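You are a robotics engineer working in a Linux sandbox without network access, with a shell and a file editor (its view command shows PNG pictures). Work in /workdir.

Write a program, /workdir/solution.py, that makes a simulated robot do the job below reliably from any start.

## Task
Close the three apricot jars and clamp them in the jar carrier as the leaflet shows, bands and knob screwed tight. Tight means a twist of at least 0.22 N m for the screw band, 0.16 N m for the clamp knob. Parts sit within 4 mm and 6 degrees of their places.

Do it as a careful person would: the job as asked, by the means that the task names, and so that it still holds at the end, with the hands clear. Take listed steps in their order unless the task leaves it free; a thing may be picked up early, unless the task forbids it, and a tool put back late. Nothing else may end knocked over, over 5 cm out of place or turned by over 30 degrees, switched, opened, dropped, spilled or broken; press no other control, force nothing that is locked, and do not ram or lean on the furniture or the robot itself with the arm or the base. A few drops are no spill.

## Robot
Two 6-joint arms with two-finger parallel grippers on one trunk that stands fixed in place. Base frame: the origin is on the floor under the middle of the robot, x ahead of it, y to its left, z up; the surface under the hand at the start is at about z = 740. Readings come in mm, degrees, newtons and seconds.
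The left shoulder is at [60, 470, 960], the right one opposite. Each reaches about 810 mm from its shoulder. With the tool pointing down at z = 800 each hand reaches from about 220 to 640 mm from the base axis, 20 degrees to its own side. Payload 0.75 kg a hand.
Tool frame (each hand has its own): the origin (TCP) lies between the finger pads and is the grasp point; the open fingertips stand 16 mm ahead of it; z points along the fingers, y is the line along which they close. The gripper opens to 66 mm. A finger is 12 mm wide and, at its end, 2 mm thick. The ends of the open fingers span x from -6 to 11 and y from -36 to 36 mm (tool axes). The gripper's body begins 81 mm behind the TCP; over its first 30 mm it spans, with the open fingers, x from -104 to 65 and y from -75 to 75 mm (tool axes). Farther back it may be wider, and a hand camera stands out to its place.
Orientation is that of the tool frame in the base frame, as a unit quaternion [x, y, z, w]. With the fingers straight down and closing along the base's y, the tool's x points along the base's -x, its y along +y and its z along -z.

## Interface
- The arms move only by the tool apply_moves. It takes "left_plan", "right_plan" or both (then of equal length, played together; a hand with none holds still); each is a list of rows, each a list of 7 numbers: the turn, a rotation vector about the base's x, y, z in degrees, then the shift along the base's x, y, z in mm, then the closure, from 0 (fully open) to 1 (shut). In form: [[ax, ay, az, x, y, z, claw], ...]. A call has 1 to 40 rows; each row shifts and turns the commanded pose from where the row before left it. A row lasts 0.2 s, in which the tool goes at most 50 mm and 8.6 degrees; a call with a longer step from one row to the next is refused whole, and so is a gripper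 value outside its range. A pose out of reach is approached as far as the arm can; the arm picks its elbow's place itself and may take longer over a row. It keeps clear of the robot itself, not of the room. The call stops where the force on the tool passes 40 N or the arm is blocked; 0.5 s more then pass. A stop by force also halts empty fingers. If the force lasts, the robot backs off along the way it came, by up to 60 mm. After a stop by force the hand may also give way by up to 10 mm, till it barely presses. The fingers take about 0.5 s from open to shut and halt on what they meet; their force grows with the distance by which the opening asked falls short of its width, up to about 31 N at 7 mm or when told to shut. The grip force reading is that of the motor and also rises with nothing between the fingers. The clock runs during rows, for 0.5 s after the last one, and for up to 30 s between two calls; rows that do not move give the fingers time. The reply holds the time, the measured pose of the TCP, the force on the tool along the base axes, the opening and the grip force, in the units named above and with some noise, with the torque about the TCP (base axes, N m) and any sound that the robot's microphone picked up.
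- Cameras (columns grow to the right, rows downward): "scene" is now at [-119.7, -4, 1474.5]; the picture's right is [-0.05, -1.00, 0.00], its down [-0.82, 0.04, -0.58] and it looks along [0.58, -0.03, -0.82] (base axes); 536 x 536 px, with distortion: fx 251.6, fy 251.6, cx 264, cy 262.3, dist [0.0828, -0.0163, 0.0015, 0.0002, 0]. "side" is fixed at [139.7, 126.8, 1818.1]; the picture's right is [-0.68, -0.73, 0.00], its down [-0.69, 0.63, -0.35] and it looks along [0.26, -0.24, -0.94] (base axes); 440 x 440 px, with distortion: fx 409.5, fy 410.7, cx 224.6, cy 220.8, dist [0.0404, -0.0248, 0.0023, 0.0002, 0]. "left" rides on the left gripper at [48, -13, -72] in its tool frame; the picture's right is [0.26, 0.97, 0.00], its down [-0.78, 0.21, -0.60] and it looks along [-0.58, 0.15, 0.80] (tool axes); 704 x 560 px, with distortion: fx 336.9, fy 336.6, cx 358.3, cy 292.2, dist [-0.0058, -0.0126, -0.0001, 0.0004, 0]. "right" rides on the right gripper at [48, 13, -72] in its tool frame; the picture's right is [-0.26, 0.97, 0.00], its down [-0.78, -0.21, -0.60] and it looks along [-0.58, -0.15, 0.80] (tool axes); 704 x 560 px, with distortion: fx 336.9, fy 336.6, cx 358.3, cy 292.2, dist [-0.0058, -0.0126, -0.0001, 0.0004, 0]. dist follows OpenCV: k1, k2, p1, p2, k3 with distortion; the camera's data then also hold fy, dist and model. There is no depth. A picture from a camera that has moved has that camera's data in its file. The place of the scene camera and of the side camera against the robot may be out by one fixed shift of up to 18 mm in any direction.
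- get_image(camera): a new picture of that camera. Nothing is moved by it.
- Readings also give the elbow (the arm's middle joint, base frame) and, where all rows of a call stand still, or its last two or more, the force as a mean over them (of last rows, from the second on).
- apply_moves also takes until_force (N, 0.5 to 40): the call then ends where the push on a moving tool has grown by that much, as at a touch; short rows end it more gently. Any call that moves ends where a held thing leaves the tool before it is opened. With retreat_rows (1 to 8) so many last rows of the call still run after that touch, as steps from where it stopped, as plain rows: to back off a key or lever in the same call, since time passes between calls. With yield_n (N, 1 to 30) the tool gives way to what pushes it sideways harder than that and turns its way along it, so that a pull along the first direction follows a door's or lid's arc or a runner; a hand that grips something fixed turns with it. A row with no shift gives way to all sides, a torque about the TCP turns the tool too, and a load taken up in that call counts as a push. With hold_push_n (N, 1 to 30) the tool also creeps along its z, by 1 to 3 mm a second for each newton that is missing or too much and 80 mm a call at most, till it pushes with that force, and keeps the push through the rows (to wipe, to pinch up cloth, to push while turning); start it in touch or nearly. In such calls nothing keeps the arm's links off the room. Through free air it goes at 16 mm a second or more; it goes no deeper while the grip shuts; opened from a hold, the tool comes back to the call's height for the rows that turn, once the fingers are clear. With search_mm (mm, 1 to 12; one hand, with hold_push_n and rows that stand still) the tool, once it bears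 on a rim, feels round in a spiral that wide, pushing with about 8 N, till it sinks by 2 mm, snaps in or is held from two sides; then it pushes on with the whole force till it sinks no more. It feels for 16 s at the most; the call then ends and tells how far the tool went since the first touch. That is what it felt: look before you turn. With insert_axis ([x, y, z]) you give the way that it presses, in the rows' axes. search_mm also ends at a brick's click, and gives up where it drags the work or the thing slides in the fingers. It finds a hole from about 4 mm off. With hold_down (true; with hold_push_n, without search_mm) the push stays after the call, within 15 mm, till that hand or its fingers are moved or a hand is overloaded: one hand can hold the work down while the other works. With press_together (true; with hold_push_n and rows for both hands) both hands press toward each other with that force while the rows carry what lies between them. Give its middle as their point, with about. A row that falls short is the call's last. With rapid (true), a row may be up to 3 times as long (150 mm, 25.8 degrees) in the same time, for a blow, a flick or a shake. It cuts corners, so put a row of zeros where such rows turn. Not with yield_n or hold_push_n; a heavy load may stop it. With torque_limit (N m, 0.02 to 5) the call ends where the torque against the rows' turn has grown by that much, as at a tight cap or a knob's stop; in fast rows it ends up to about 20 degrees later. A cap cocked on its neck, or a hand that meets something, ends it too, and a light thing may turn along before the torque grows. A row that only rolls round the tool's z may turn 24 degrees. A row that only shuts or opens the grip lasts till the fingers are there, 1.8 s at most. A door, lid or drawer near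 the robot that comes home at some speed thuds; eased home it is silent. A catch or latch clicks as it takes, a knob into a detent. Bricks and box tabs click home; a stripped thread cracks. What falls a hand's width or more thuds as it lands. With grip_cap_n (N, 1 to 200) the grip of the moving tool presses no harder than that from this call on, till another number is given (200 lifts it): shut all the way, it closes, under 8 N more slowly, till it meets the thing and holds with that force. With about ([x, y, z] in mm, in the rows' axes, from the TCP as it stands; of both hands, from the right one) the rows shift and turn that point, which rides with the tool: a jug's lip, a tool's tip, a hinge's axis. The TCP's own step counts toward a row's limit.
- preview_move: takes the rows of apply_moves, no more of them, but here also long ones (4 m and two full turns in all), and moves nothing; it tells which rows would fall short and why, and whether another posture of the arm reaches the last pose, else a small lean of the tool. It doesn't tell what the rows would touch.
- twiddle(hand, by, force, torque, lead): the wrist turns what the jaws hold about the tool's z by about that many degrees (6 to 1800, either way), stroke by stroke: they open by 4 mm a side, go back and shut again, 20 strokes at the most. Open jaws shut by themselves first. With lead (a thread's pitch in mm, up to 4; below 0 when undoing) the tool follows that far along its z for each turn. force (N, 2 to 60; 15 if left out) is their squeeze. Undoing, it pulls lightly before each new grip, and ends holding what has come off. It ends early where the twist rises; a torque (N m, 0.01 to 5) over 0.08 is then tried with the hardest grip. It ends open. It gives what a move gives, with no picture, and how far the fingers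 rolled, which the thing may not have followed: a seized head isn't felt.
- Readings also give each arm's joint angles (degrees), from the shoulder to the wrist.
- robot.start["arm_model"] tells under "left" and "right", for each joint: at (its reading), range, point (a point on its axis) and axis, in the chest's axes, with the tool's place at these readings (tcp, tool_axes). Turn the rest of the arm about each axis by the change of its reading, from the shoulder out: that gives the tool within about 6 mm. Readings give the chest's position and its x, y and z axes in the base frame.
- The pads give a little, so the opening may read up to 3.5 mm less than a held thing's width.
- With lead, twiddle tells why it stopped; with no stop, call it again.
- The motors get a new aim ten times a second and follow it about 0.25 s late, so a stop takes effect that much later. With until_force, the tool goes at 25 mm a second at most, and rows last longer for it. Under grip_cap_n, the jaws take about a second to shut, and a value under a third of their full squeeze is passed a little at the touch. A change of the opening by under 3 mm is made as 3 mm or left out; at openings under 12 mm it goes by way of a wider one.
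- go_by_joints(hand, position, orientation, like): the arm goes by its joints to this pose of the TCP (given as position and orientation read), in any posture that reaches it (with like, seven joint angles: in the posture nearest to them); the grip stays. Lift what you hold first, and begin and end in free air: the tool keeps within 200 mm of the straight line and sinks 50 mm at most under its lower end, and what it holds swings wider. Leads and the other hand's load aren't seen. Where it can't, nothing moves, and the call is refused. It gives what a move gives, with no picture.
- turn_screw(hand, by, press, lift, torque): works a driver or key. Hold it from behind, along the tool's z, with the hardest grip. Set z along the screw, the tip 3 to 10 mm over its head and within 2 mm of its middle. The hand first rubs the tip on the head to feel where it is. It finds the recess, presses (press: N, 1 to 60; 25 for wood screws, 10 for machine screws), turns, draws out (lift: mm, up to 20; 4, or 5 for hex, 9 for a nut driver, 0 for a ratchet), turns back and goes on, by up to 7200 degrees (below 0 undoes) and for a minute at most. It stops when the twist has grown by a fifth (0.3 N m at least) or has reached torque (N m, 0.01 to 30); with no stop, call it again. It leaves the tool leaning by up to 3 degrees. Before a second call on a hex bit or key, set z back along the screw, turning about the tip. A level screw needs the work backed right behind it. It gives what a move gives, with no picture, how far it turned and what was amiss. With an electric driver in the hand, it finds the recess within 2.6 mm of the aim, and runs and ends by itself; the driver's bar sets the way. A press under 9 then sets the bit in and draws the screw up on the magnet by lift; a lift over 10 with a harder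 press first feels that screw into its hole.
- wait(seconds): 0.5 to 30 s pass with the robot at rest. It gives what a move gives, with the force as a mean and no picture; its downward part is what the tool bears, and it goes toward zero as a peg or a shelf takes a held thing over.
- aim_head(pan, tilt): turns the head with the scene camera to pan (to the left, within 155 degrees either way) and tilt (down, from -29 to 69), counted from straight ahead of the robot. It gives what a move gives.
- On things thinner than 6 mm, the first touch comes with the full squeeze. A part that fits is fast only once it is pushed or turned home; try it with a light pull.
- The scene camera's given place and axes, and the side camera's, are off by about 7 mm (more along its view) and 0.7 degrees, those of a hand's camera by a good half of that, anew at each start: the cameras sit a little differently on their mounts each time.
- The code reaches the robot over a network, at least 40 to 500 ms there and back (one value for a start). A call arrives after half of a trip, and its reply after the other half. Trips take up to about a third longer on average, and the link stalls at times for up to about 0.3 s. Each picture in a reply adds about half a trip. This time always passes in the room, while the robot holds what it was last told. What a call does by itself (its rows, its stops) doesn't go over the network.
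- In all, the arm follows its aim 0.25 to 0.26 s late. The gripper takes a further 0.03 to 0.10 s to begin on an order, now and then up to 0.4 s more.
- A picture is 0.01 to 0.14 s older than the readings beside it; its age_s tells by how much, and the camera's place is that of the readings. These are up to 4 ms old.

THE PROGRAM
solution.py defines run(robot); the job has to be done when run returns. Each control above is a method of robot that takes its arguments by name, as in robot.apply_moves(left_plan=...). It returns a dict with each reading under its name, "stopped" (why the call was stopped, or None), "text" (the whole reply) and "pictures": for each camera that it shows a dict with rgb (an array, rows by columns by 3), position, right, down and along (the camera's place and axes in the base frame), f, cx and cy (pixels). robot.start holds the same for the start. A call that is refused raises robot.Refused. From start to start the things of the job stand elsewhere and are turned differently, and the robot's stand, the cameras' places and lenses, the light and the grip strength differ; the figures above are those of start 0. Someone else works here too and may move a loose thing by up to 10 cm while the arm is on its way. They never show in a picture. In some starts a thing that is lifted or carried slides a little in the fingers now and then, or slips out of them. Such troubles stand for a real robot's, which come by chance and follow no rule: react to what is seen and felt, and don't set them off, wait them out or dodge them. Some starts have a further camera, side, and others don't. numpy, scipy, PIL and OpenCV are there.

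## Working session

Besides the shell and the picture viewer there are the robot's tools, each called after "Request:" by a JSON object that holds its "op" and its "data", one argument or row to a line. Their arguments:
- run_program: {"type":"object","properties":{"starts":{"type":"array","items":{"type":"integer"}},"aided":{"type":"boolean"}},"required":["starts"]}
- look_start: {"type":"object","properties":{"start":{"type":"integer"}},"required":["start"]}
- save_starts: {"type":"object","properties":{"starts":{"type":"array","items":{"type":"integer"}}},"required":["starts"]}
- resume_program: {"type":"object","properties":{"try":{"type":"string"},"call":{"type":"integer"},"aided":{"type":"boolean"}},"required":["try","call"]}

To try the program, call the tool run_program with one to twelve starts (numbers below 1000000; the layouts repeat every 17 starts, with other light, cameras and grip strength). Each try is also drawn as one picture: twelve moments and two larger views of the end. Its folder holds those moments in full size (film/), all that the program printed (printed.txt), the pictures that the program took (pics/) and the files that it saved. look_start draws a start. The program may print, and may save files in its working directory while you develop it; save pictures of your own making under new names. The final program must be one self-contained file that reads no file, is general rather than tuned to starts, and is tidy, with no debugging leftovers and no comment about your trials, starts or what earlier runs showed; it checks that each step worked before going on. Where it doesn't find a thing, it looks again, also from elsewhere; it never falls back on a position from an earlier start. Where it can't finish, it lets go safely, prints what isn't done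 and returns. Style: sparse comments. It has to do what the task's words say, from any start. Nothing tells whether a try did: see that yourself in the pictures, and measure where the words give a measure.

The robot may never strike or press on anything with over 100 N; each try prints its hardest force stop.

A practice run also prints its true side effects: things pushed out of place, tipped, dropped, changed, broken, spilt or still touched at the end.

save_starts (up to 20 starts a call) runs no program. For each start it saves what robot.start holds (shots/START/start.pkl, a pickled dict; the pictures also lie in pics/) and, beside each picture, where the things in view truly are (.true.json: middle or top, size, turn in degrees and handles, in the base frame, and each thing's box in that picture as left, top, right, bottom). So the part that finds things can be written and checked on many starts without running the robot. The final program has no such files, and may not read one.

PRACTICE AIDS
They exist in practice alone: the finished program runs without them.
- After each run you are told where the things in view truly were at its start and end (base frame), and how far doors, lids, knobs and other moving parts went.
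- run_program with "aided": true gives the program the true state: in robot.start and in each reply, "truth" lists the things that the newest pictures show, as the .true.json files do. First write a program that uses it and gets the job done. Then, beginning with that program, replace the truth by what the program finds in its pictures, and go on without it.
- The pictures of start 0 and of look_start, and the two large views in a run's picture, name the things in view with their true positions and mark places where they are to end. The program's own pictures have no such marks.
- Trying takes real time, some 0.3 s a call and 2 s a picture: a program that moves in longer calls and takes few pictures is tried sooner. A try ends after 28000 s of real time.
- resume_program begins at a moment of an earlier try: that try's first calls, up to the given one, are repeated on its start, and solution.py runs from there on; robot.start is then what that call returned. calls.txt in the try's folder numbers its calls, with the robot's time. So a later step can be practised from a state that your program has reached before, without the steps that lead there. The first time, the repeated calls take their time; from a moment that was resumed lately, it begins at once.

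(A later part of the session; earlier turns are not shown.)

```bash
cd /workdir; cat src/e_plan.py src/f_job.py | sed -n 1,400p
```

```text
def gripper(opening):
    """Points of the fingers, the rail, the cameras and the wrist in the tool's frame."""
    fingers = finger(opening, np.arange(-74., 17, 6)).reshape(-1, 3)
    return np.vstack([fingers, fingers * [1, -1, 1], box((-24, 19), (-75, 75), (-100, -75), step=12),
                      box((20, 64), (-24, 24), (-93, -71), step=12), box((-117, -38), (-21, 21), (-141, -97), step=16),
                      box((-38, 30), (-37, 37), (-225, -100), step=24)])


def clearance(points, things):
    """The least distance of the points from the robot's base and the things, and the nearest thing."""
    least, nearest = np.maximum(points[:, 0] - BASE[0], points[:, 2] - BASE[1]).min(), None
    for thing in things:
        local = points - thing.frame[:3, 3]
        for radius, height in SHAPES[thing.kind].bodies:
            out, over = flat(local) - radius, local[:, 2] - height
            distance = (np.hypot(np.maximum(out, 0), np.maximum(over, 0)) + np.minimum(np.maximum(out, over), 0)).min()
            if distance < least:
                least, nearest = distance, thing
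    return least, nearest


def way_out(kind, place):
    """The shift that brings a thing out from under the robot's base, which overhangs the table."""
    return np.array([max(BASE[0] + 20 + SHAPES[kind].radius - place[0], 0), 0, 0])


def grasp_pose(kind, foot, yaw, lean):
    axes = downward(yaw, lean)
    low = apply(pose(axes), finger(0, np.array([16.])).reshape(-1, 3))[:, 2].min()
    place = foot + UP * (SHAPES[kind].grip - 8) - 8 * axes[:, 2]
    return raised(pose(axes, place), foot[2] + SHAPES[kind].grip - 17 - low if kind != 'jar' else 0)


def hover_pose(kind, grasp):
    shape = SHAPES[kind]
    return shifted(grasp, grasp[:3, 2] * max(shape.height - shape.grip + 38, 48) / grasp[2, 2])


def lean_of(grip):
    """How far the fingers lean when the thing that they hold stands upright."""
    return bearing(-grip[[2, 0], 2])


def holding_pose(grip, foot, yaw, lean=0.):
    """The tool's pose that stands a thing, held with this grip, upright on its foot."""
    axes = downward(yaw, lean)
    axes = turn(np.degrees(np.cross(axes @ grip[:3, 2], UP))) @ axes
    return pose(axes, foot - axes @ grip[:3, 3])


class Grasp(namedtuple('Grasp', 'score room blocker hand yaw lean')):
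    def over(self, thing):
        return grasp_pose(thing.kind, thing.frame[:3, 3], self.yaw, self.lean)


def approaches(thing, straight, leans):
    """Yaws and leans from which a thing can be taken, and what each costs."""
    if thing.kind == 'fallen jar':    # fingers that lean toward its bottom can stand it up
        return [(yaw_of(thing.frame) + flip, lean, abs(lean + 30) / 20 + 12 * (flip > 0 or lean >= 0))
                for flip in (0, 180) for lean in (-42, -30, -17, 0, 20, 35, 48, 58)]
    return [(straight + swing, lean, abs(swing) * (.1 if lean else .015) + abs(lean) * .05 + 4 * (lean != 0))
            for lean in leans for swing in (range(-135, 136, 15) if lean < 20 else (0, -20, 20, -40, 40))]


def grasp_options(hand, thing, others, leans):
    arm, foot, points = hand.arm, thing.frame[:3, 3], gripper(SHAPES[thing.kind].opening)
    for yaw, lean, cost in approaches(thing, bearing(foot - arm.shoulder), leans):
        grasp = grasp_pose(thing.kind, foot, yaw, lean)
        stops = [grasp, hover_pose(thing.kind, grasp), raised(grasp, carry_height(thing.kind) - 60 * (lean > 55))]
        if all(arm.reaches(stop) and abs(arm.solve(stop)[3]) < 70 for stop in stops):
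            room, blocker = clearance(np.vstack([apply(stop, points) for stop in stops[:2]]), others)
            cost += arm.stretch(grasp) / 200 + .3 * max(arm.stretch(stops[2]) - HEAVY.get(thing.kind, 600), 0)
            yield Grasp(min(room, 14) - cost, room, blocker, hand, yaw, lean)


def best_grasp(hands, thing, others, leans=(-28, -15, 0, 15, 25, 35, 42, 48, 52)):
    options = [option for hand in hands for option in grasp_options(hand, thing, others, leans)]
    if not options:
        raise Trouble(f'the {thing.kind} is out of reach')
    return max(options, key=lambda option: option.score)


def free_spot(hand, thing, swing, lean, others, avoid):
    """A place on the table where the thing can be set down and taken again from straight above."""
    shape, shoulder, best = SHAPES[thing.kind], hand.arm.shoulder, (-np.inf, None)
    points = gripper(shape.opening)
    for spot in box((270, 600), (-520, 520), (TABLE, TABLE), step=25):
        grasp = grasp_pose(thing.kind, spot, bearing(spot - shoulder) + swing, lean)
        if not 300 < flat(spot - shoulder) < 525 - 2 * swing or in_zones(spot, shape.radius + 15, avoid):
            continue
        if not hand.arm.reaches(grasp) or not hand.arm.reaches(raised(grasp, carry_height(thing.kind))):
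            continue
        room = min(70, *(flat(frame[:3, 3] - spot) - SHAPES[kind].radius - shape.radius for kind, frame in others))
        score = min(room, 3 * clearance(apply(grasp, points), others)[0]) - flat(spot - thing.frame[:3, 3]) / 25
        if room > 15 and score > best[0]:
            best = score, spot
    if best[0] < 0:
        raise Trouble(f'there is no room to set the {thing.kind} down')
    return best[1]


def in_zones(place, radius, zones):
    return any(flat(place - middle) < radius + size for middle, size in zones)


def viewpoints(arm, middle, count=7):
    """Poses that show the place from several sides and distances, with the wrist turned differently."""
    dice = np.random.default_rng(1)
    for roll in np.linspace(-80, 80, count):
        for _ in range(300):
            yaw, lean, side, spin, ahead, beside, distance = dice.uniform(
                [-15, -25, -12, -20, -.58, -.1, 240], [15, 25, 12, 20, -.2, .1, 330])
            axes = downward(bearing(middle - arm.shoulder) + yaw, lean) @ turn([side, 0, 0]) @ turn(UP * (roll + spin))
            sight = axes @ [ahead, beside, .8] / np.linalg.norm([ahead, beside, .8])
            goal = pose(axes, middle - distance * sight - axes @ arm.mount[:3, 3])
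            if goal[2, 3] > carry_height() - 10 and goal[0, 3] > BASE[0] + 50 and sight[2] < -.65 and arm.reaches(goal):
                yield goal
                break


STATION = np.array([304., 0, TABLE])    # both arms reach all wells here
HOLDS = (('left', -115), ('left', -98), ('right', 98))    # for each well, the hand that holds its jar and its heading
SITE = [(STATION, 103), (STATION + [100, 0, 0], 22)]    # places and radii; behind a full carrier no hand gets in
KEEP_FREE = SITE + [(STATION + well - back * heading(way), 30)
                    for well, (_, way) in zip(WELLS, HOLDS) for back in (90, 125, 160)]
MEETING = np.array([400., 0, TABLE + 260])    # where one hand passes a thing to the other
SURVEY = [(240, 505, -5, 0), (440, 485, 10, -5), (550, 430, -45, 10), (535, 230, -50, 15),
          (360, 315, 15, -5), (400, 195, -20, -5), (255, 90, -10, 0)]    # x, y, yaw, lean of the left hand

# How far over its seat a part comes to rest when it is set on, and how much higher it first meets the rim.
RESTS = {'jar': (0, 16), 'lid': (0, 6), 'band': (6, 11), 'star': (0, 24), 'knob': (6.5, 1.5)}
FEELS = [np.zeros(3), *(1.5 * heading(np.array([0., 180, 60, 240, 120, 300]))), *(3 * heading(np.arange(0., 360, 45)))]
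# Pitch and height over the seat after the first stroke in mm, turns in degrees, twists in N m.
Thread = namedtuple('Thread', 'pitch started stroke most needed aim')
THREADS = {'band': Thread(4, 4.5, 112, 1100, .22, .35), 'knob': Thread(1.25, 5.6, 272, 3000, .16, .29)}

ON_TABLE, IN_PLACE = (5, 2.5, 0), (2.5, 2.5, 2)    # spreads of a guess


class Job:
    def __init__(self, robot):
        self.link = Link(robot)
        self.hands = {side: Hand(self.link, side) for side in HANDS}
        self.things = []       # what stands on the table, apart from the carrier
        self.carrier = None    # its frame, with x toward the first well
        self.fitted = []       # (kind, well)
        self.sightings = []
        self.calibrated = False
        self.holder = None
        self.surveys = 0

    # Looking

    def other(self, hand):
        return self.hands[HANDS[1 - HANDS.index(hand.side)]]

    def use(self, hand):
        if self.other(hand) is not self.holder:
            self.other(hand).park()
        return hand

    def survey(self):
        """Views of the whole table, each time from somewhat other places."""
        views, sway = [], heading(137. * self.surveys) * (self.surveys > 0)
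        self.surveys += 1
        for hand in self.hands.values():
            self.use(hand).park()
            hand.grip(66)
            for x, y, yaw, lean in SURVEY:
                plain = pose(downward(hand.sign * yaw, lean), [x, hand.sign * y, TABLE + 330])
                swayed = pose(downward(hand.sign * yaw + 15 * sway[0], lean), plain[:3, 3] + 20 * sway)
                hand.travel(swayed if hand.arm.reaches(swayed) else plain)
                views.append(hand.look())
        return views

    def assembly(self):
        return [Thing('carrier', self.carrier)] + [Thing(kind, self.seat(kind, well)) for kind, well in self.fitted]

    def note(self, view, hidden=()):
        """Adds what the view shows to what is known."""
        for thing in spot([view], [*self.assembly(), *hidden]):
            if all(other.kind == thing.kind for other in self.things if overlap(other, thing)):
                self.things = [other for other in self.things if not overlap(other, thing)] + [thing]

    def take_stock(self):
        views = self.survey()
        self.place_carrier(find_carrier(views, self.fitted, yaw_of(self.carrier) if self.fitted else 0))
        if not self.calibrated:
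            self.calibrate()
        self.things, counted = [], [kind for kind, _ in self.fitted]
        for thing in spot([self.hands[view.side].placed(view) for view in views], self.assembly()):
            counted.append(thing.kind.split()[-1])
            if counted.count(counted[-1]) <= SHAPES[thing.kind].count:
                self.things.append(thing)

    def place_carrier(self, frame):
        if frame is None:
            raise Trouble('the carrier is not where it was')
        near = yaw_of(self.carrier) if self.fitted else 0
        self.carrier = upright([*frame[:2, 3], TABLE], near + wrap(yaw_of(frame) - near, 120))

    def calibrate(self):
        """The hands look at the dots in the wells from many sides, which both can do only at the station."""
        group, middle = [], self.carrier[:3, 3]
        for hand in self.hands.values():
            self.use(hand).rise()
            for goal in viewpoints(hand.arm, middle):
                hand.move(goal)
                view = hand.look()
                if found := match_dots(view, middle):
                    group.append((view, *found))
        if len(group) < 5:
            raise Trouble('the wells of the carrier were not seen')
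        arms = {side: hand.arm for side, hand in self.hands.items()}
        self.place_carrier(calibrate(arms, self.sightings + [group]))
        self.sightings.append(group)
        self.calibrated = flat(self.carrier[:3, 3] - STATION) < 20

    def seat(self, kind, well):
        return self.carrier @ seat_of(kind, well)

    def yaw_over(self, hand, well):
        """Over a well, the fingers stand clear of the post."""
        straight = bearing(self.carrier[:3, 3] - hand.arm.shoulder)
        return straight if well is None else straight + wrap(yaw_of(self.carrier) + 120 * well - straight, 180)

    def inspect(self, hand, well):
        """A view from over the well or the post, which also brings the carrier's pose up to date."""
        self.use(hand).grip(66)
        foot = self.seat('jar', well)[:3, 3]
        hand.travel(pose(downward(self.yaw_over(hand, well)), [*foot[:2], carry_height()]))
        view = hand.look()
        self.place_carrier(measure_carrier(view, self.carrier, self.fitted))
        return view

    def regard(self, hand):
        """Brings the grip up to date; tells whether the load is held well."""
        load = hand.load if hand.load.kind == 'carrier' else measure_load(hand.look(), hand.load)
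        hand.load = load or hand.load
        return load is not None and abs(hand.width - SHAPES[load.kind].width) < 3.5

    def check_grip(self, hand):
        if not self.regard(hand):
            raise Trouble(f'the {hand.load.kind} is not held as it should be')

    # Handling things on the table

    def around(self, thing):
        """All that stands in the way of a hand that goes for the thing."""
        others = [other for other in self.things if thing.kind != other.kind or gap(other.frame, thing.frame) > 25]
        return others + self.assembly() * (thing.kind != 'carrier')

    def plan(self, thing, hands=None):
        hands = hands or self.hands.values()
        grasp = best_grasp(hands, thing, self.around(thing))
        if grasp.room < 3 and grasp.blocker is not None and any(grasp.blocker is other for other in self.things):
            blocker = grasp.blocker
            way = [(thing.frame[:3, 3] - back * heading(grasp.yaw), 80) for back in (0, 80, 160)]
            self.shift(blocker, best_grasp(self.hands.values(), blocker, self.around(blocker)), way)
            grasp = best_grasp(hands, thing, self.around(thing))
        return grasp

    def grab(self, thing, grasp):
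        kind, hand = thing.kind, self.use(grasp.hand)
        hand.grip(SHAPES[kind].opening)
        hand.travel(hand.over(hover_pose(kind, grasp.over(thing))))
        self.note(hand.look())
        thing = next((other for other in self.things if other.kind == kind and overlap(other, thing)), thing)
        hover, points = hover_pose(kind, grasp.over(thing)), gripper(SHAPES[kind].opening)
        if clearance(apply(hover, points), self.around(thing))[0] < 2:
            raise Trouble(f'there is no room over the {kind}')
        hand.move(hover, speed=20.)
        if kind == 'carrier':
            frame = measure_carrier(hand.look(), thing.frame, self.fitted)
        else:
            frame = measure(hand.look(), kind, thing.frame, ON_TABLE)
        if frame is None:
            raise Trouble(f'the {kind} is not where it was')
        goal = grasp.over(Thing(kind, frame))
        if clearance(apply(goal, points), self.around(thing))[0] < 0:
            raise Trouble(f'there is no room around the {kind}')
        self.seize(hand, kind, frame, goal)
        self.things = [other for other in self.things if gap(other.frame, frame) > 25]

    def pick(self, thing, grasp):
        hand = grasp.hand
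        self.grab(thing, grasp)
        slide = way_out(thing.kind, hand.tool[:3, 3])
        if slide.any():
            hand.move(shifted(hand.tool, slide + 5 * UP), speed=8.)
        hand.rise()
        self.check_grip(hand)

    def seize(self, hand, kind, frame, goal):
        shape, opening = SHAPES[kind], hand.width
        above = shifted(goal, frame[:3, 2] * (shape.height - shape.grip + 23))
        hand.move(above, speed=12.)
        hand.settle(above, 1.2, 2.5, 1.5)
        hand.move(goal, speed=6.)
        hand.settle(goal, 1., 1.2, 1.)
        grip = np.linalg.inv(hand.tool) @ frame
        if abs(hand.grip() - shape.width) > 3:
            hand.release(opening)
            raise Trouble(f'the fingers missed the {kind}')
        grip[1, 3] = 0
        hand.load = Thing(kind, grip)

    def touch_down(self, hand, foot, yaw, lean):
        """Lowers the load from a little over the table; tells how high it came to rest."""
        self.regard(hand)
        goal = holding_pose(hand.load.frame, foot - 3 * UP, yaw, lean)
        above = shifted(goal, UP * (20 if hand.load.kind == 'carrier' else 12))
        hand.move(above, speed=8.)
        hand.settle(above, 1.5, 3, 1.)
        return hand.lower(goal) - 3

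    def leave(self, hand):
        kind, grip = hand.load
        thing = Thing(kind, on_table(hand.tool @ grip))
        hand.release(SHAPES[kind].opening)
        hand.rise()
        return thing

    def put_aside(self, hand, avoid=()):
        """Sets the load down on a free spot; a fallen jar is stood up, or turned so that this can be done next."""
        if hand.load.kind == 'fallen jar' and 0 < lean_of(hand.load.frame @ LYING) < 78:
            hand.load = Thing('jar', hand.load.frame @ LYING)
        kind, avoid = hand.load.kind, [*KEEP_FREE, *avoid]
        swing, lean = 40 * (kind == 'fallen jar'), lean_of(hand.load.frame)
        for highest in (6, 6, 15, 15):
            held = Thing(kind, hand.tool @ hand.load.frame)
            foot = free_spot(hand, held, swing, lean, self.things + self.assembly(), avoid)
            yaw = bearing(foot - hand.arm.shoulder) + swing
            hand.travel(hand.over(holding_pose(hand.load.frame, foot + 25 * heading(yaw), yaw, lean)))
            view = hand.look()
            hand.load = measure_load(view, hand.load) or hand.load
            self.note(view, [Thing(kind, view.tool @ hand.load.frame)])
            if not self.within([(foot, SHAPES[kind].radius + 12)]):
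                hand.travel(holding_pose(hand.load.frame, foot + 22 * UP, yaw, lean))
                if self.touch_down(hand, foot, yaw, lean) < highest:
                    self.things.append(self.leave(hand))
                    return self.things[-1]
            avoid.append((foot, 10))
        raise Trouble(f'there is no room to set the {kind} down')

    def hand_over(self, giver):
        """Holds the top of a flipped lid out to the other hand, which takes it with its fingers crosswise."""
        taker, shape = self.other(giver), SHAPES['lid']
        taker.grip(shape.opening)
        giver.jump_level(pose(downward(-90 * giver.sign, 90), MEETING))
        frame = giver.tool @ giver.load.frame @ pose(turn([180, 0, 0]), UP * shape.height)
        axes = downward(-90 * taker.sign, 90) @ turn(UP * 90 * taker.sign)
        try:
            taker.jump_level(pose(axes, apply(frame, 140 * UP)))
            taker.move(pose(axes, apply(frame, 70 * UP)), speed=12.)
            frame, support = fit_thing(taker.look(), 'lid', frame, (5, 5, 2))
            if support < LOOKS['lid'].near:
                raise Trouble('the lid is not seen in the other hand')
            self.seize(taker, 'lid', frame, pose(axes, apply(frame, shape.grip * UP)))
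            giver.release(shape.opening)
        finally:
            for hand in (giver, taker):
                hand.move(hand.tool @ pose(place=-70 * UP), speed=12.)
                hand.park()
        self.check_grip(taker)
        return taker

    def shift(self, thing, grasp, avoid=()):
        self.pick(thing, grasp)
        return self.put_aside(self.hand_over(grasp.hand) if thing.kind == 'flipped lid' else grasp.hand, avoid)

    def within(self, zones):
        return [thing for thing in self.things if in_zones(thing.frame[:3, 3], SHAPES[thing.kind].radius, zones)]

    def clear(self, zones):
        while found := self.within(zones):
            thing = max(found, key=lambda thing: SHAPES[thing.kind].height)
            self.shift(thing, self.plan(thing), zones)

    def nearest_hand(self, thing):
        return min(self.hands.values(), key=lambda hand: flat(thing.frame[:3, 3] - hand.arm.shoulder))

    def fetch(self, kind):
        """The handiest thing of a kind, brought to where a hand can take it from straight above."""
        found = [thing for thing in self.things if thing.kind.endswith(kind)]
        if not found:
            raise Trouble(f'no {kind} was found')
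        thing = min(found, key=lambda thing: flat(thing.frame[:3, 3] - self.nearest_hand(thing).arm.shoulder))
        for _ in range(4):
            grasp = self.plan(thing)
            if thing.kind == kind and not grasp.lean:
                return thing, grasp
            thing = self.shift(thing, grasp)
            if thing.kind == kind:
                return thing, best_grasp(self.hands.values(), thing, self.around(thing), [0])
        raise Trouble(f'the {kind} could not be set upright')

    def carry_carrier(self):
```

```bash
cd /workdir; cat src/e_plan.py src/f_job.py | sed -n 400,700p; sed -n 215,271p src/b_rig.py
```

```text
    def carry_carrier(self):
        """Far out, the carrier is too heavy for the arm, which first draws it in over the table."""
        place, carrier = self.carrier[:3, 3], Thing('carrier', self.carrier)
        hand = self.nearest_hand(carrier)
        slide = heading(bearing(hand.arm.shoulder - place)) * max(flat(place - hand.arm.shoulder) - 590, 0)
        slide += way_out('carrier', place)
        self.clear([*SITE, (place + slide / 2, 98), (place + slide, 98)])
        grasp = self.plan(carrier, [hand])
        self.grab(carrier, grasp)
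        hand.move(shifted(hand.tool, slide + 5 * UP), speed=8.)
        self.land_carrier(hand, grasp.lean)
        return hand

    def land_carrier(self, hand, lean):
        yaw = bearing(STATION - hand.arm.shoulder)
        hand.travel(holding_pose(hand.load.frame, STATION + 22 * UP, yaw, lean))
        self.touch_down(hand, STATION, yaw, lean)
        self.place_carrier(self.leave(hand).frame)

    def turn_carrier(self):
        self.clear(SITE)
        carrier = Thing('carrier', self.carrier)
        grasp = best_grasp(self.hands.values(), carrier, self.around(carrier), [0])
        hand, straight = grasp.hand, bearing(STATION - grasp.hand.arm.shoulder)
        self.grab(carrier, grasp._replace(yaw=straight))
        yaw = straight - yaw_of(self.carrier)
        hand.move(shifted(hand.tool, 35 * UP), holding_pose(hand.load.frame, STATION + 30 * UP, yaw), speed=8.)
        self.touch_down(hand, STATION, yaw, 0)
        self.place_carrier(self.leave(hand).frame)
        return hand

    def station_carrier(self):
        """Brings the carrier to where both hands reach its wells, with one well straight ahead."""
        covered = ('star', None) in self.fitted    # then the post cannot be gripped
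        for _ in range(5):
            slack, off = 4 if covered else 2 if self.fitted else 1, flat(self.carrier[:3, 3] - STATION)
            if off < 6 * slack and abs(yaw_of(self.carrier)) < 5 * slack:
                return self.clear(SITE[1:])
            if covered:
                break
            hand = self.turn_carrier() if off < 20 else self.carry_carrier()
            if self.calibrated:
                self.inspect(hand, None)
            else:
                self.take_stock()
        raise Trouble('the carrier could not be brought within reach of both hands')

    # Putting together

    def is_seated(self, frame, kind, well, over=0):
        seat, highest = self.seat(kind, well), over + 3.2 if kind in THREADS else 4.2
        if frame is None or gap(frame, seat) > 5.5 or not -6 < (frame - seat)[2, 3] < highest or tilt_of(frame) > 5:
            return False
        return kind != 'star' or abs(wrap(yaw_of(frame) - yaw_of(seat), 120)) < 3

    def find_in_carrier(self, hand, kind, well, over=0):
        view = self.inspect(hand, well)
        return measure(view, kind, shifted(self.seat(kind, well), UP * over), IN_PLACE)

    def aim(self, hand, well, foot, roll=0.):
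        """The tool's pose that stands its load on this foot."""
        (kind, grip), yaw = hand.load, self.yaw_over(hand, well) + roll
        if kind == 'star':
            yaw += wrap(yaw_of(self.carrier) - yaw_of(holding_pose(grip, foot, yaw) @ grip), 120)
        return holding_pose(grip, foot, yaw)

    def offer(self, hand, well, foot):
        """Brings the load over its place."""
        rim = foot + UP * RESTS[hand.load.kind][1]
        hand.travel(hand.over(self.aim(hand, well, rim + 45 * UP)))
        frame = measure_carrier(hand.look(), self.carrier, self.fitted, hand.load)
        if frame is None or gap(frame, self.carrier) > 3 or abs(wrap(yaw_of(frame) - yaw_of(self.carrier))) > 3:
            raise Trouble('the carrier is not where it was')
        for height in (45, 8):
            hand.move(self.aim(hand, well, rim + height * UP), speed=12.)
            self.check_grip(hand)

    def set_on(self, hand, well, foot):
        kind = hand.load.kind
        depth = RESTS[kind][1]
        highest = {'lid': depth + 2, 'band': 2.5}.get(kind, 3.5)
        for offset in FEELS:
            aim = self.aim(hand, well, foot + offset, THREADS[kind].stroke / 2 if kind in THREADS else 0)
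            hand.settle(shifted(aim, UP * (depth + 5)), height=2.5)
            height = hand.lower(aim)
            for _ in range(3):
                if kind != 'lid' and 2.5 < height < depth + 3:
                    hand.wiggle()
                    height = hand.lower(aim)
            if self.regard(hand):
                frame = hand.tool @ hand.load.frame
                height = min(height, frame[2, 3] - foot[2]) if tilt_of(frame) < 7 else np.inf
            elif kind == 'band':
                raise Trouble('the band is askew in the fingers')
            if height < highest and (kind not in THREADS or self.start_thread(hand, kind)):
                return
        raise Trouble(f'the {kind} did not go on')

    def put_on(self, hand, well, below):
        kind = hand.load.kind
        foot = np.r_[(below + self.seat(kind, well))[:2, 3] / 2, TABLE + SEAT[kind] + RESTS[kind][0]]
        self.offer(hand, well, foot)
        self.set_on(hand, well, foot)
        hand.release(SHAPES[kind].width + 12)
        self.fitted.append((kind, well))
        hand.rise()

    def take_off(self, hand, kind, well, frame):
        hand.grip(SHAPES[kind].width + 12)
        self.seize(hand, kind, frame, grasp_pose(kind, frame[:3, 3], self.yaw_over(hand, well), 0))
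        self.fitted.remove((kind, well))
        hand.rise()

    def fit(self, kind, well=None, hand=None):
        """Sets a part on, unless it is there, and makes sure that it sits; gives its frame."""
        self.station_carrier()
        hand, below = hand or self.hands['left'], self.seat(kind, well)
        if (kind, well) not in self.fitted:
            thing, grasp = self.fetch(kind)
            hand = grasp.hand
            if kind == 'band':
                below = self.fit('lid', well, hand)
            else:
                self.inspect(hand, well)
                below = self.seat(kind, well)
            self.pick(thing, grasp)
            self.put_on(hand, well, below)
        over = THREADS[kind].started if kind in THREADS else 0
        for tries in range(3):
            frame = self.find_in_carrier(hand, kind, well, over)
            if frame is None:
                hand = self.other(hand)
                frame = self.find_in_carrier(hand, kind, well, over)
            if self.is_seated(frame, kind, well, over):
                return frame
            if frame is None:
                self.fitted.remove((kind, well))
            if frame is None or kind == 'knob' or tries == 2:
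                raise Trouble(f'the {kind} does not sit in its place')
            self.take_off(hand, kind, well, frame)
            self.put_on(hand, well, below)

    def hold_jar(self, well):
        side, way = HOLDS[well]
        hand, forward = self.use(self.hands[side]), heading(way + yaw_of(self.carrier) * (well == 0))
        goal = pose(downward(bearing(forward), 84), self.seat('jar', well)[:3, 3] + 57 * UP - 6 * forward)
        hand.grip(66)
        hand.jump_level(shifted(goal, 140 * UP - 70 * forward))
        self.holder = hand
        hand.move(shifted(goal, 15 * UP - 70 * forward), shifted(goal, -45 * forward), speed=15.)
        hand.settle(shifted(goal, -45 * forward), 1, 2, 1.5)
        hand.move(goal, speed=8.)
        hand.settle(goal, 1, 2, 1.5)
        if abs(hand.grip() - SHAPES['jar'].width) > 3:
            raise Trouble('the fingers missed the jar')
        hand.send([hand.bearing_down(0)])
        return self.other(hand)

    def free_jar(self):
        hand, self.holder = self.holder, None
        hand.release(66)
        back = shifted(hand.tool, -70 * heading(bearing(hand.tool[:3, 2])))
        hand.move(shifted(back, 15 * UP), raised(back, TABLE + 215), speed=15.)
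        hand.park()

    def stroke(self, hand, thread, running):
        """Turns clockwise under a light push; tells how far, and the twist beyond that of the free thread."""
        first = hand.angles[5]
        try:
            hand.roll(thread.stroke, hand.bearing_down(3), step=7.5, torque_limit=.18)
            doubt = 0
        except Stopped:
            doubt = 9
        twist = hand.twist - np.median(running)
        for count in range(22):
            if count and twist >= thread.aim or twist < .14 and count >= doubt:
                break
            hand.roll(max(1.2, -twist / STIFFNESS[5]) if twist < thread.aim else 0, hand.command, rest=2)
            twist = hand.twist - np.median(running)
        if twist < .14:
            running.append(hand.twist)
        return hand.angles[5] - first, twist

    def start_thread(self, hand, kind):
        """Screws the load on a little; the knob is then pulled at until it resists or comes up."""
        done, _ = self.stroke(hand, THREADS[kind], [.05])
        if kind == 'band':
            return True
        height = hand.tool[2, 3]
        for pull in np.arange(1, 20, 1.5):
            hand.send([hand.bearing_down(-pull)], rest=2)
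            if hand.reading('contact_force')[2] < -10:
                return True
            if hand.tool[2, 3] > height + 5:
                break
        hand.roll(-done, hand.command)
        return False

    def tighten(self, kind, well=None):
        shape, thread, held = SHAPES[kind], THREADS[kind], 1 if well is None else well
        self.fit(kind, well, self.hands[HOLDS[held][0]])
        self.clear(KEEP_FREE)
        hand = self.hold_jar(held)
        frame = self.find_in_carrier(hand, kind, well, thread.started)
        if not self.is_seated(frame, kind, well, thread.started):
            raise Trouble(f'the {kind} is not in its place')
        middle = self.yaw_over(hand, well)
        goal = grasp_pose(kind, frame[:3, 3], middle + thread.stroke / 2, 0)
        opening, running, turned, done, twist = shape.width + 10, [.05], 0, 0, 0
        while twist < thread.needed + .04:
            if turned > thread.most:
                raise Trouble(f'the {kind} does not get tight')
            if done and not hand.unsure:
                hand.roll(-done, hand.bearing_down(0))
            else:
                hand.travel(shifted(goal, 28 * UP))
                hand.settle(shifted(goal, 28 * UP), 1, 2, 1)
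            hand.settle(goal, .8, 1.5, 1)
            if abs(hand.grip() - shape.width) > 3:
                raise Trouble(f'the fingers missed the {kind}')
            done, twist = self.stroke(hand, thread, running)
            hand.release(opening)
            turned += done
            goal[2, 3] = max(goal[2, 3] - thread.pitch * done / 360, TABLE + SEAT[kind] + shape.grip)
        hand.rise()
        hand.park()
        self.free_jar()
        if not self.is_seated(self.find_in_carrier(hand, kind, well), kind, well):
            raise Trouble(f'the {kind} is tight but not down in its place')

    def let_go(self):
        for hand in self.hands.values():
            if hand is not self.holder and (hand.load or not hand.parked):
                if hand.load and hand.grip() > EMPTY:
                    if hand.load.kind == 'carrier':
                        self.land_carrier(hand, lean_of(hand.load.frame))
                    else:
                        self.put_aside(hand)
                hand.release(hand.width + 12)
                hand.park()
        if self.holder:
            self.free_jar()

    def steps(self):
        yield 'setting up the carrier', self.station_carrier, ()
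        for kind in ('jar', 'lid', 'band'):
            for well in range(3):
                yield f'setting on {kind} {well + 1}', self.fit, (kind, well)
        for well in range(3):
            yield f'tightening band {well + 1}', self.tighten, ('band', well)
        yield 'setting on the star', self.fit, ('star',)
        yield 'setting on the knob', self.fit, ('knob',)
        yield 'tightening the knob', self.tighten, ('knob',)


def run(robot):
    job = Job(robot)
    steps, failures, lost = list(job.steps()), 0, True
    while steps and failures < 6:
        name, step, arguments = steps[0]
        try:
            if lost:
                job.let_go()
                job.take_stock()
            step(*arguments)
            steps, failures, lost = steps[1:], 0, False
        except Trouble as trouble:
            print(f'{name}: {trouble}')
            failures, lost = failures + 1, True
    for _ in range(3):
        try:
            job.let_go()
            break
        except Trouble as trouble:
            print(f'letting go: {trouble}')
    print('Not done: ' + ', '.join(name for name, _, _ in steps) if steps else 'The jars are closed and clamped.')
        if self.unsure:
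            self.jump(shifted(self.tool, 3 * UP), self.angles)

    def travel(self, goal):
        """Up, across and down to the goal."""
        self.rise()
        self.move(self.over(goal), goal, speed=self.speed)

    def park(self):
        if not self.parked:
            self.rise()
            self.jump(pose(downward(0), [290, .92 * self.arm.shoulder[1], TABLE + 270]))
            self.parked = True

    def jump(self, goal, like=np.zeros(6), halvings=3):
        """Goes by the joints, which also tells what the command is."""
        angles = self.arm.solve(goal, like) - self.arm.error[:6]
        self.sag[:] = 0
        command = angles + self.lag(angles, np.sign(angles - self.angles) * (np.abs(angles - self.angles) > .1))
        aim = self.arm.tool(command)
        try:
            self.link.call('go_by_joints', hand=self.side, position=aim[:3, 3].tolist(),
                           orientation=Rotation.from_matrix(aim[:3, :3]).as_quat().tolist(),
                           like=np.insert(command * self.arm.signs, 2, 0).tolist())
        except Trouble:
            if not halvings:
                raise
            halfway = (self.angles + angles) / 2
            self.jump(raised(self.arm.tool(halfway), max(goal[2, 3], self.tool[2, 3])), halfway, halvings - 1)
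            return self.jump(goal, like, halvings - 1)
        self.command, self.parked, self.unsure = command, False, False

    def jump_level(self, goal):
        """From the parking place to a pose in which the fingers point across the robot."""
        self.park()
        self.jump(goal, 60 * self.sign * np.eye(6)[3])

    def bearing_down(self, force):
        """The command that holds the arm where it is and pushes straight down."""
        angles = self.angles
        torques = -force * np.degrees(self.arm.jacobian(angles)[2]) / 1000
        return angles + torques / STIFFNESS + self.lag(angles, np.sign(torques) * (np.abs(torques) > .1))

    def roll(self, angle, start, step=8., **options):
        count = int(abs(angle) / step) + 1
        self.send([start + ROLL * angle * (k + 1) / count for k in range(count)], **options)

    def grip(self, opening=0.):
        self.claw = float(np.clip(1 - opening / 66, 0, 1))
        self.send([], rest=4)
        return self.width

    def release(self, opening):
        """Takes the strain off the arm, so that it does not spring away, and opens."""
        self.send([self.bearing_down(0)])
        self.load = None
        self.grip(opening)
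```

View /workdir/runs/066_start131/film.png

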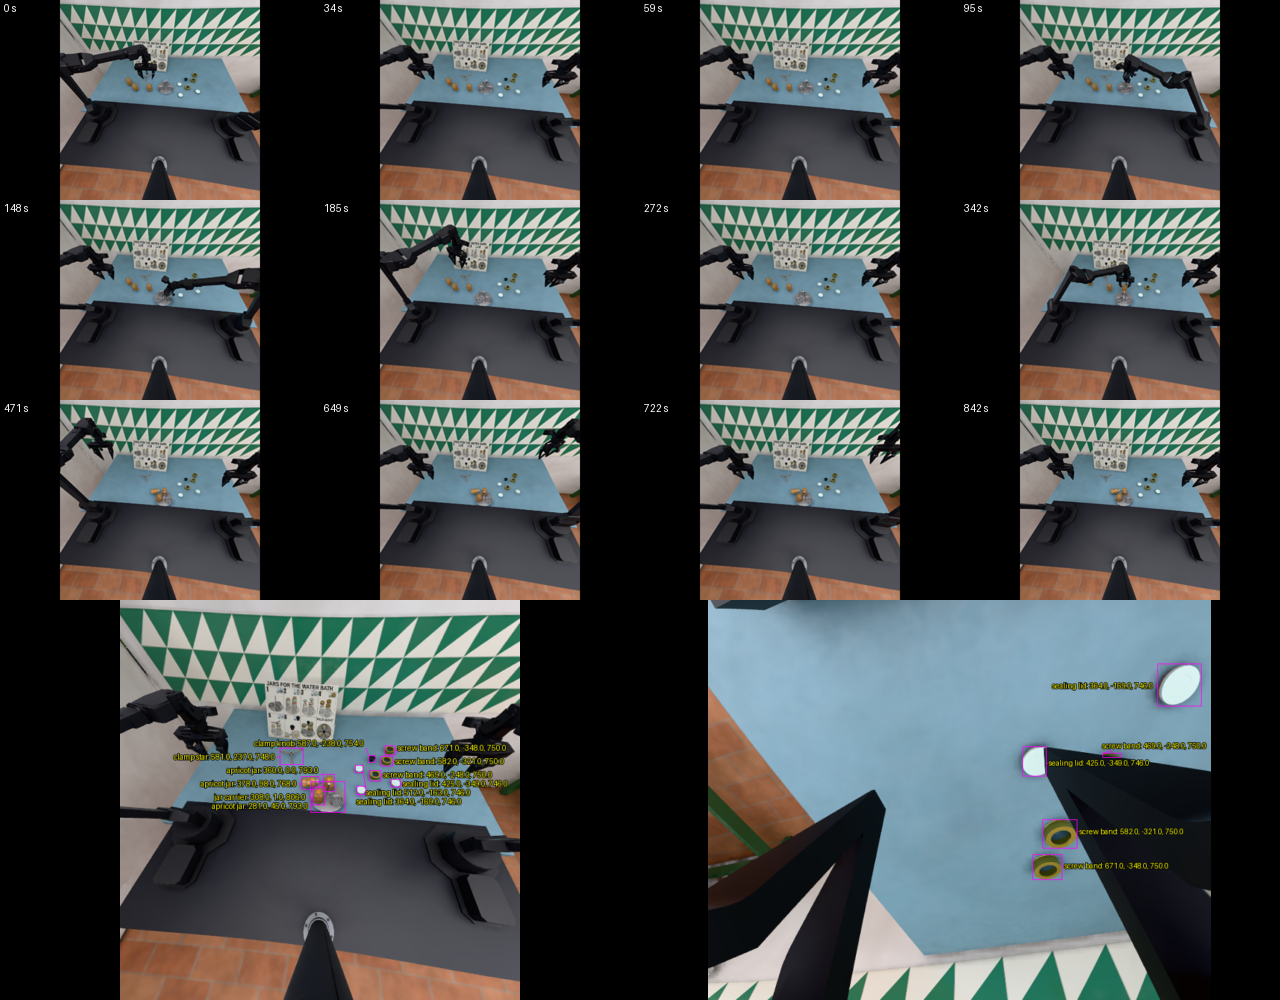

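```bash
cd /workdir; ls runs/066_start131/pics | grep png | wc -l; ls runs/066_start131/pics | grep png | tr '\n' ' ' | cut -c1-3000; echo; tail -5 runs/066_start131/calls.txt; grep -n "left the tool" runs/066_start131/calls.txt; cat dev/x40.py; cat dev/redo.py
```

```text
166
000_left.png 000_right.png 000_scene.png 000_side.png 011_left.png 014_left.png 016_left.png 019_left.png 021_left.png 024_left.png 026_left.png 031_right.png 034_right.png 036_right.png 039_right.png 041_right.png 044_right.png 046_right.png 050_left.png 053_left.png 055_left.png 058_left.png 060_left.png 063_left.png 065_left.png 070_right.png 072_right.png 075_right.png 077_right.png 080_right.png 082_right.png 084_right.png 088_right.png 091_right.png 121_left.png 123_left.png 126_left.png 128_left.png 130_left.png 133_left.png 135_left.png 139_right.png 142_right.png 144_right.png 146_right.png 148_right.png 151_right.png 153_right.png 156_left.png 159_left.png 161_left.png 163_left.png 165_left.png 167_left.png 170_left.png 173_right.png 175_right.png 178_right.png 180_right.png 182_right.png 184_right.png 186_right.png 191_left.png 193_left.png 214_left.png 217_left.png 221_left.png 223_left.png 228_left.png 230_left.png 233_left.png 235_left.png 246_left.png 252_left.png 255_left.png 259_left.png 261_left.png 269_left.png 272_left.png 274_left.png 276_left.png 285_left.png 292_left.png 295_left.png 298_left.png 300_left.png 314_left.png 316_left.png 319_left.png 321_left.png 323_left.png 325_left.png 327_left.png 331_right.png 333_right.png 336_right.png 338_right.png 340_right.png 342_right.png 344_right.png 349_left.png 351_left.png 358_left.png 360_left.png 362_left.png 364_left.png 367_left.png 369_left.png 371_left.png 375_right.png 377_right.png 379_right.png 381_right.png 383_right.png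 385_right.png 388_right.png 392_left.png 394_left.png 402_left.png 404_left.png 406_left.png 408_left.png 410_left.png 412_left.png 414_left.png 418_right.png 420_right.png 423_right.png 425_right.png 427_right.png 429_right.png 431_right.png 435_left.png 437_left.png 445_left.png 447_left.png 449_left.png 451_left.png 453_left.png 455_left.png 457_left.png 461_right.png 464_right.png 466_right.png 468_right.png 470_right.png 472_right.png 474_right.png 478_left.png 480_left.png 488_left.png 490_left.png 492_left.png 494_left.png 496_left.png 498_left.png 500_left.png 504_right.png 506_right.png 509_right.png 511_right.png 513_right.png 515_right.png 517_right.png 521_left.png 523_left.png 

471 833.6 s get_image
472 835.7 s apply_moves
473 837.3 s apply_moves
474 839.4 s apply_moves
475 841.9 s go_by_joints
import sys, cv2, numpy as np, glob
# usage: cols scale crop(x0,y0,x1,y1) RUN:call,call ...
cols, scale = int(sys.argv[1]), float(sys.argv[2]); x0,y0,x1,y1 = map(int, sys.argv[3].split(','))
ims=[]
for spec in sys.argv[4:]:
    r, ns = spec.split(':')
    for n in ns.split(','):
        f = glob.glob(f'/workdir/runs/{r}/pics/{int(n):03d}_*.png')[0]
        im = cv2.resize(cv2.imread(f)[y0:y1, x0:x1], None, fx=scale, fy=scale, interpolation=cv2.INTER_AREA if scale<1 else cv2.INTER_CUBIC)
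        cv2.putText(im, f.split('/')[-1][:-4], (4,16), 0, .55, (0,0,255), 2); ims.append(im)
while len(ims)%cols: ims.append(ims[0]*0)
cv2.imwrite('/workdir/tmp/m.png', np.vstack([np.hstack(ims[i:i+cols]) for i in range(0,len(ims),cols)]))
# python dev/redo.py RUN START -> runs/RUN/cal.pkl (arm errors and carrier from a clean run's pictures)
exec(open('/workdir/dev/d.py').read())
def run_views(run, arms):
    for f in sorted(glob.glob(f'/workdir/runs/{run}/pics/*_left.png')+glob.glob(f'/workdir/runs/{run}/pics/*_right.png'), key=lambda f:int(f.split('/')[-1].split('_')[0])):
        n,side=f.split('/')[-1][:-4].split('_'); j=json.load(open(f[:-3]+'json')); j['rgb']=cv2.imread(f)[...,::-1].copy()
        v=View(j); v.side=side; v.n=int(n); v.width=66; a=arms[side]; v.tag=''
        v.angles=a.solve(v.read@np.linalg.inv(a.mount)); yield v
def place(v,arms):
    arm=arms[v.side]; v.pose=arm.camera(v.angles,v.read); v.tool=v.pose@np.linalg.inv(arm.mount@pose(turn(arm.error[6:9]),arm.error[9:])); return v
def arms_of(run):
    start=pickle.load(open(f'/workdir/shots/{run.split("start")[1]}/start.pkl','rb')); return start,{s:Arm(start,s) for s in HANDS}
if __name__=='__main__':
    run=sys.argv[1]; start,arms=arms_of(run)
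    VS=list(run_views(run,arms)); groups=[]; last=-99
    k=1
    while k<len(VS):
        v=VS[k]; d=v.tool=v.read@np.linalg.inv(arms[v.side].mount); k+=1
        if abs(v.angles[5]+0)>1e9: continue
        mid=v.on_plane([[358,200]],TABLE)[0]
        f=match_dots(v,mid)
        if f and len(f[0])>40 and v.read[2,3]>TABLE+200:
            if groups and gap(groups[-1][-1][3],f[2])<25 and v.n-last<12: groups[-1].append((v,*f))
            else: groups.append([(v,*f)])
            last=v.n
        if v.n>330: break
    groups=[g for g in groups if len(g)>=7]
    print([(g[0][0].n,g[-1][0].n,len(g),g[0][3][:2,3]) for g in groups])
    c=calibrate(arms,groups); print(c[:3,3],yaw_of(c),[a.error for a in arms.values()])
    st={k:v for k,v in start.items() if k not in('pictures','truth')}; st['pictures']={c:{k:v for k,v in p.items() if k!='rgb'} for c,p in start['pictures'].items()}
    pickle.dump(dict(start=st,carrier=c,errors={s:a.error for s,a in arms.items()}),open(f'/workdir/runs/{run}/cal.pkl','wb'))
```

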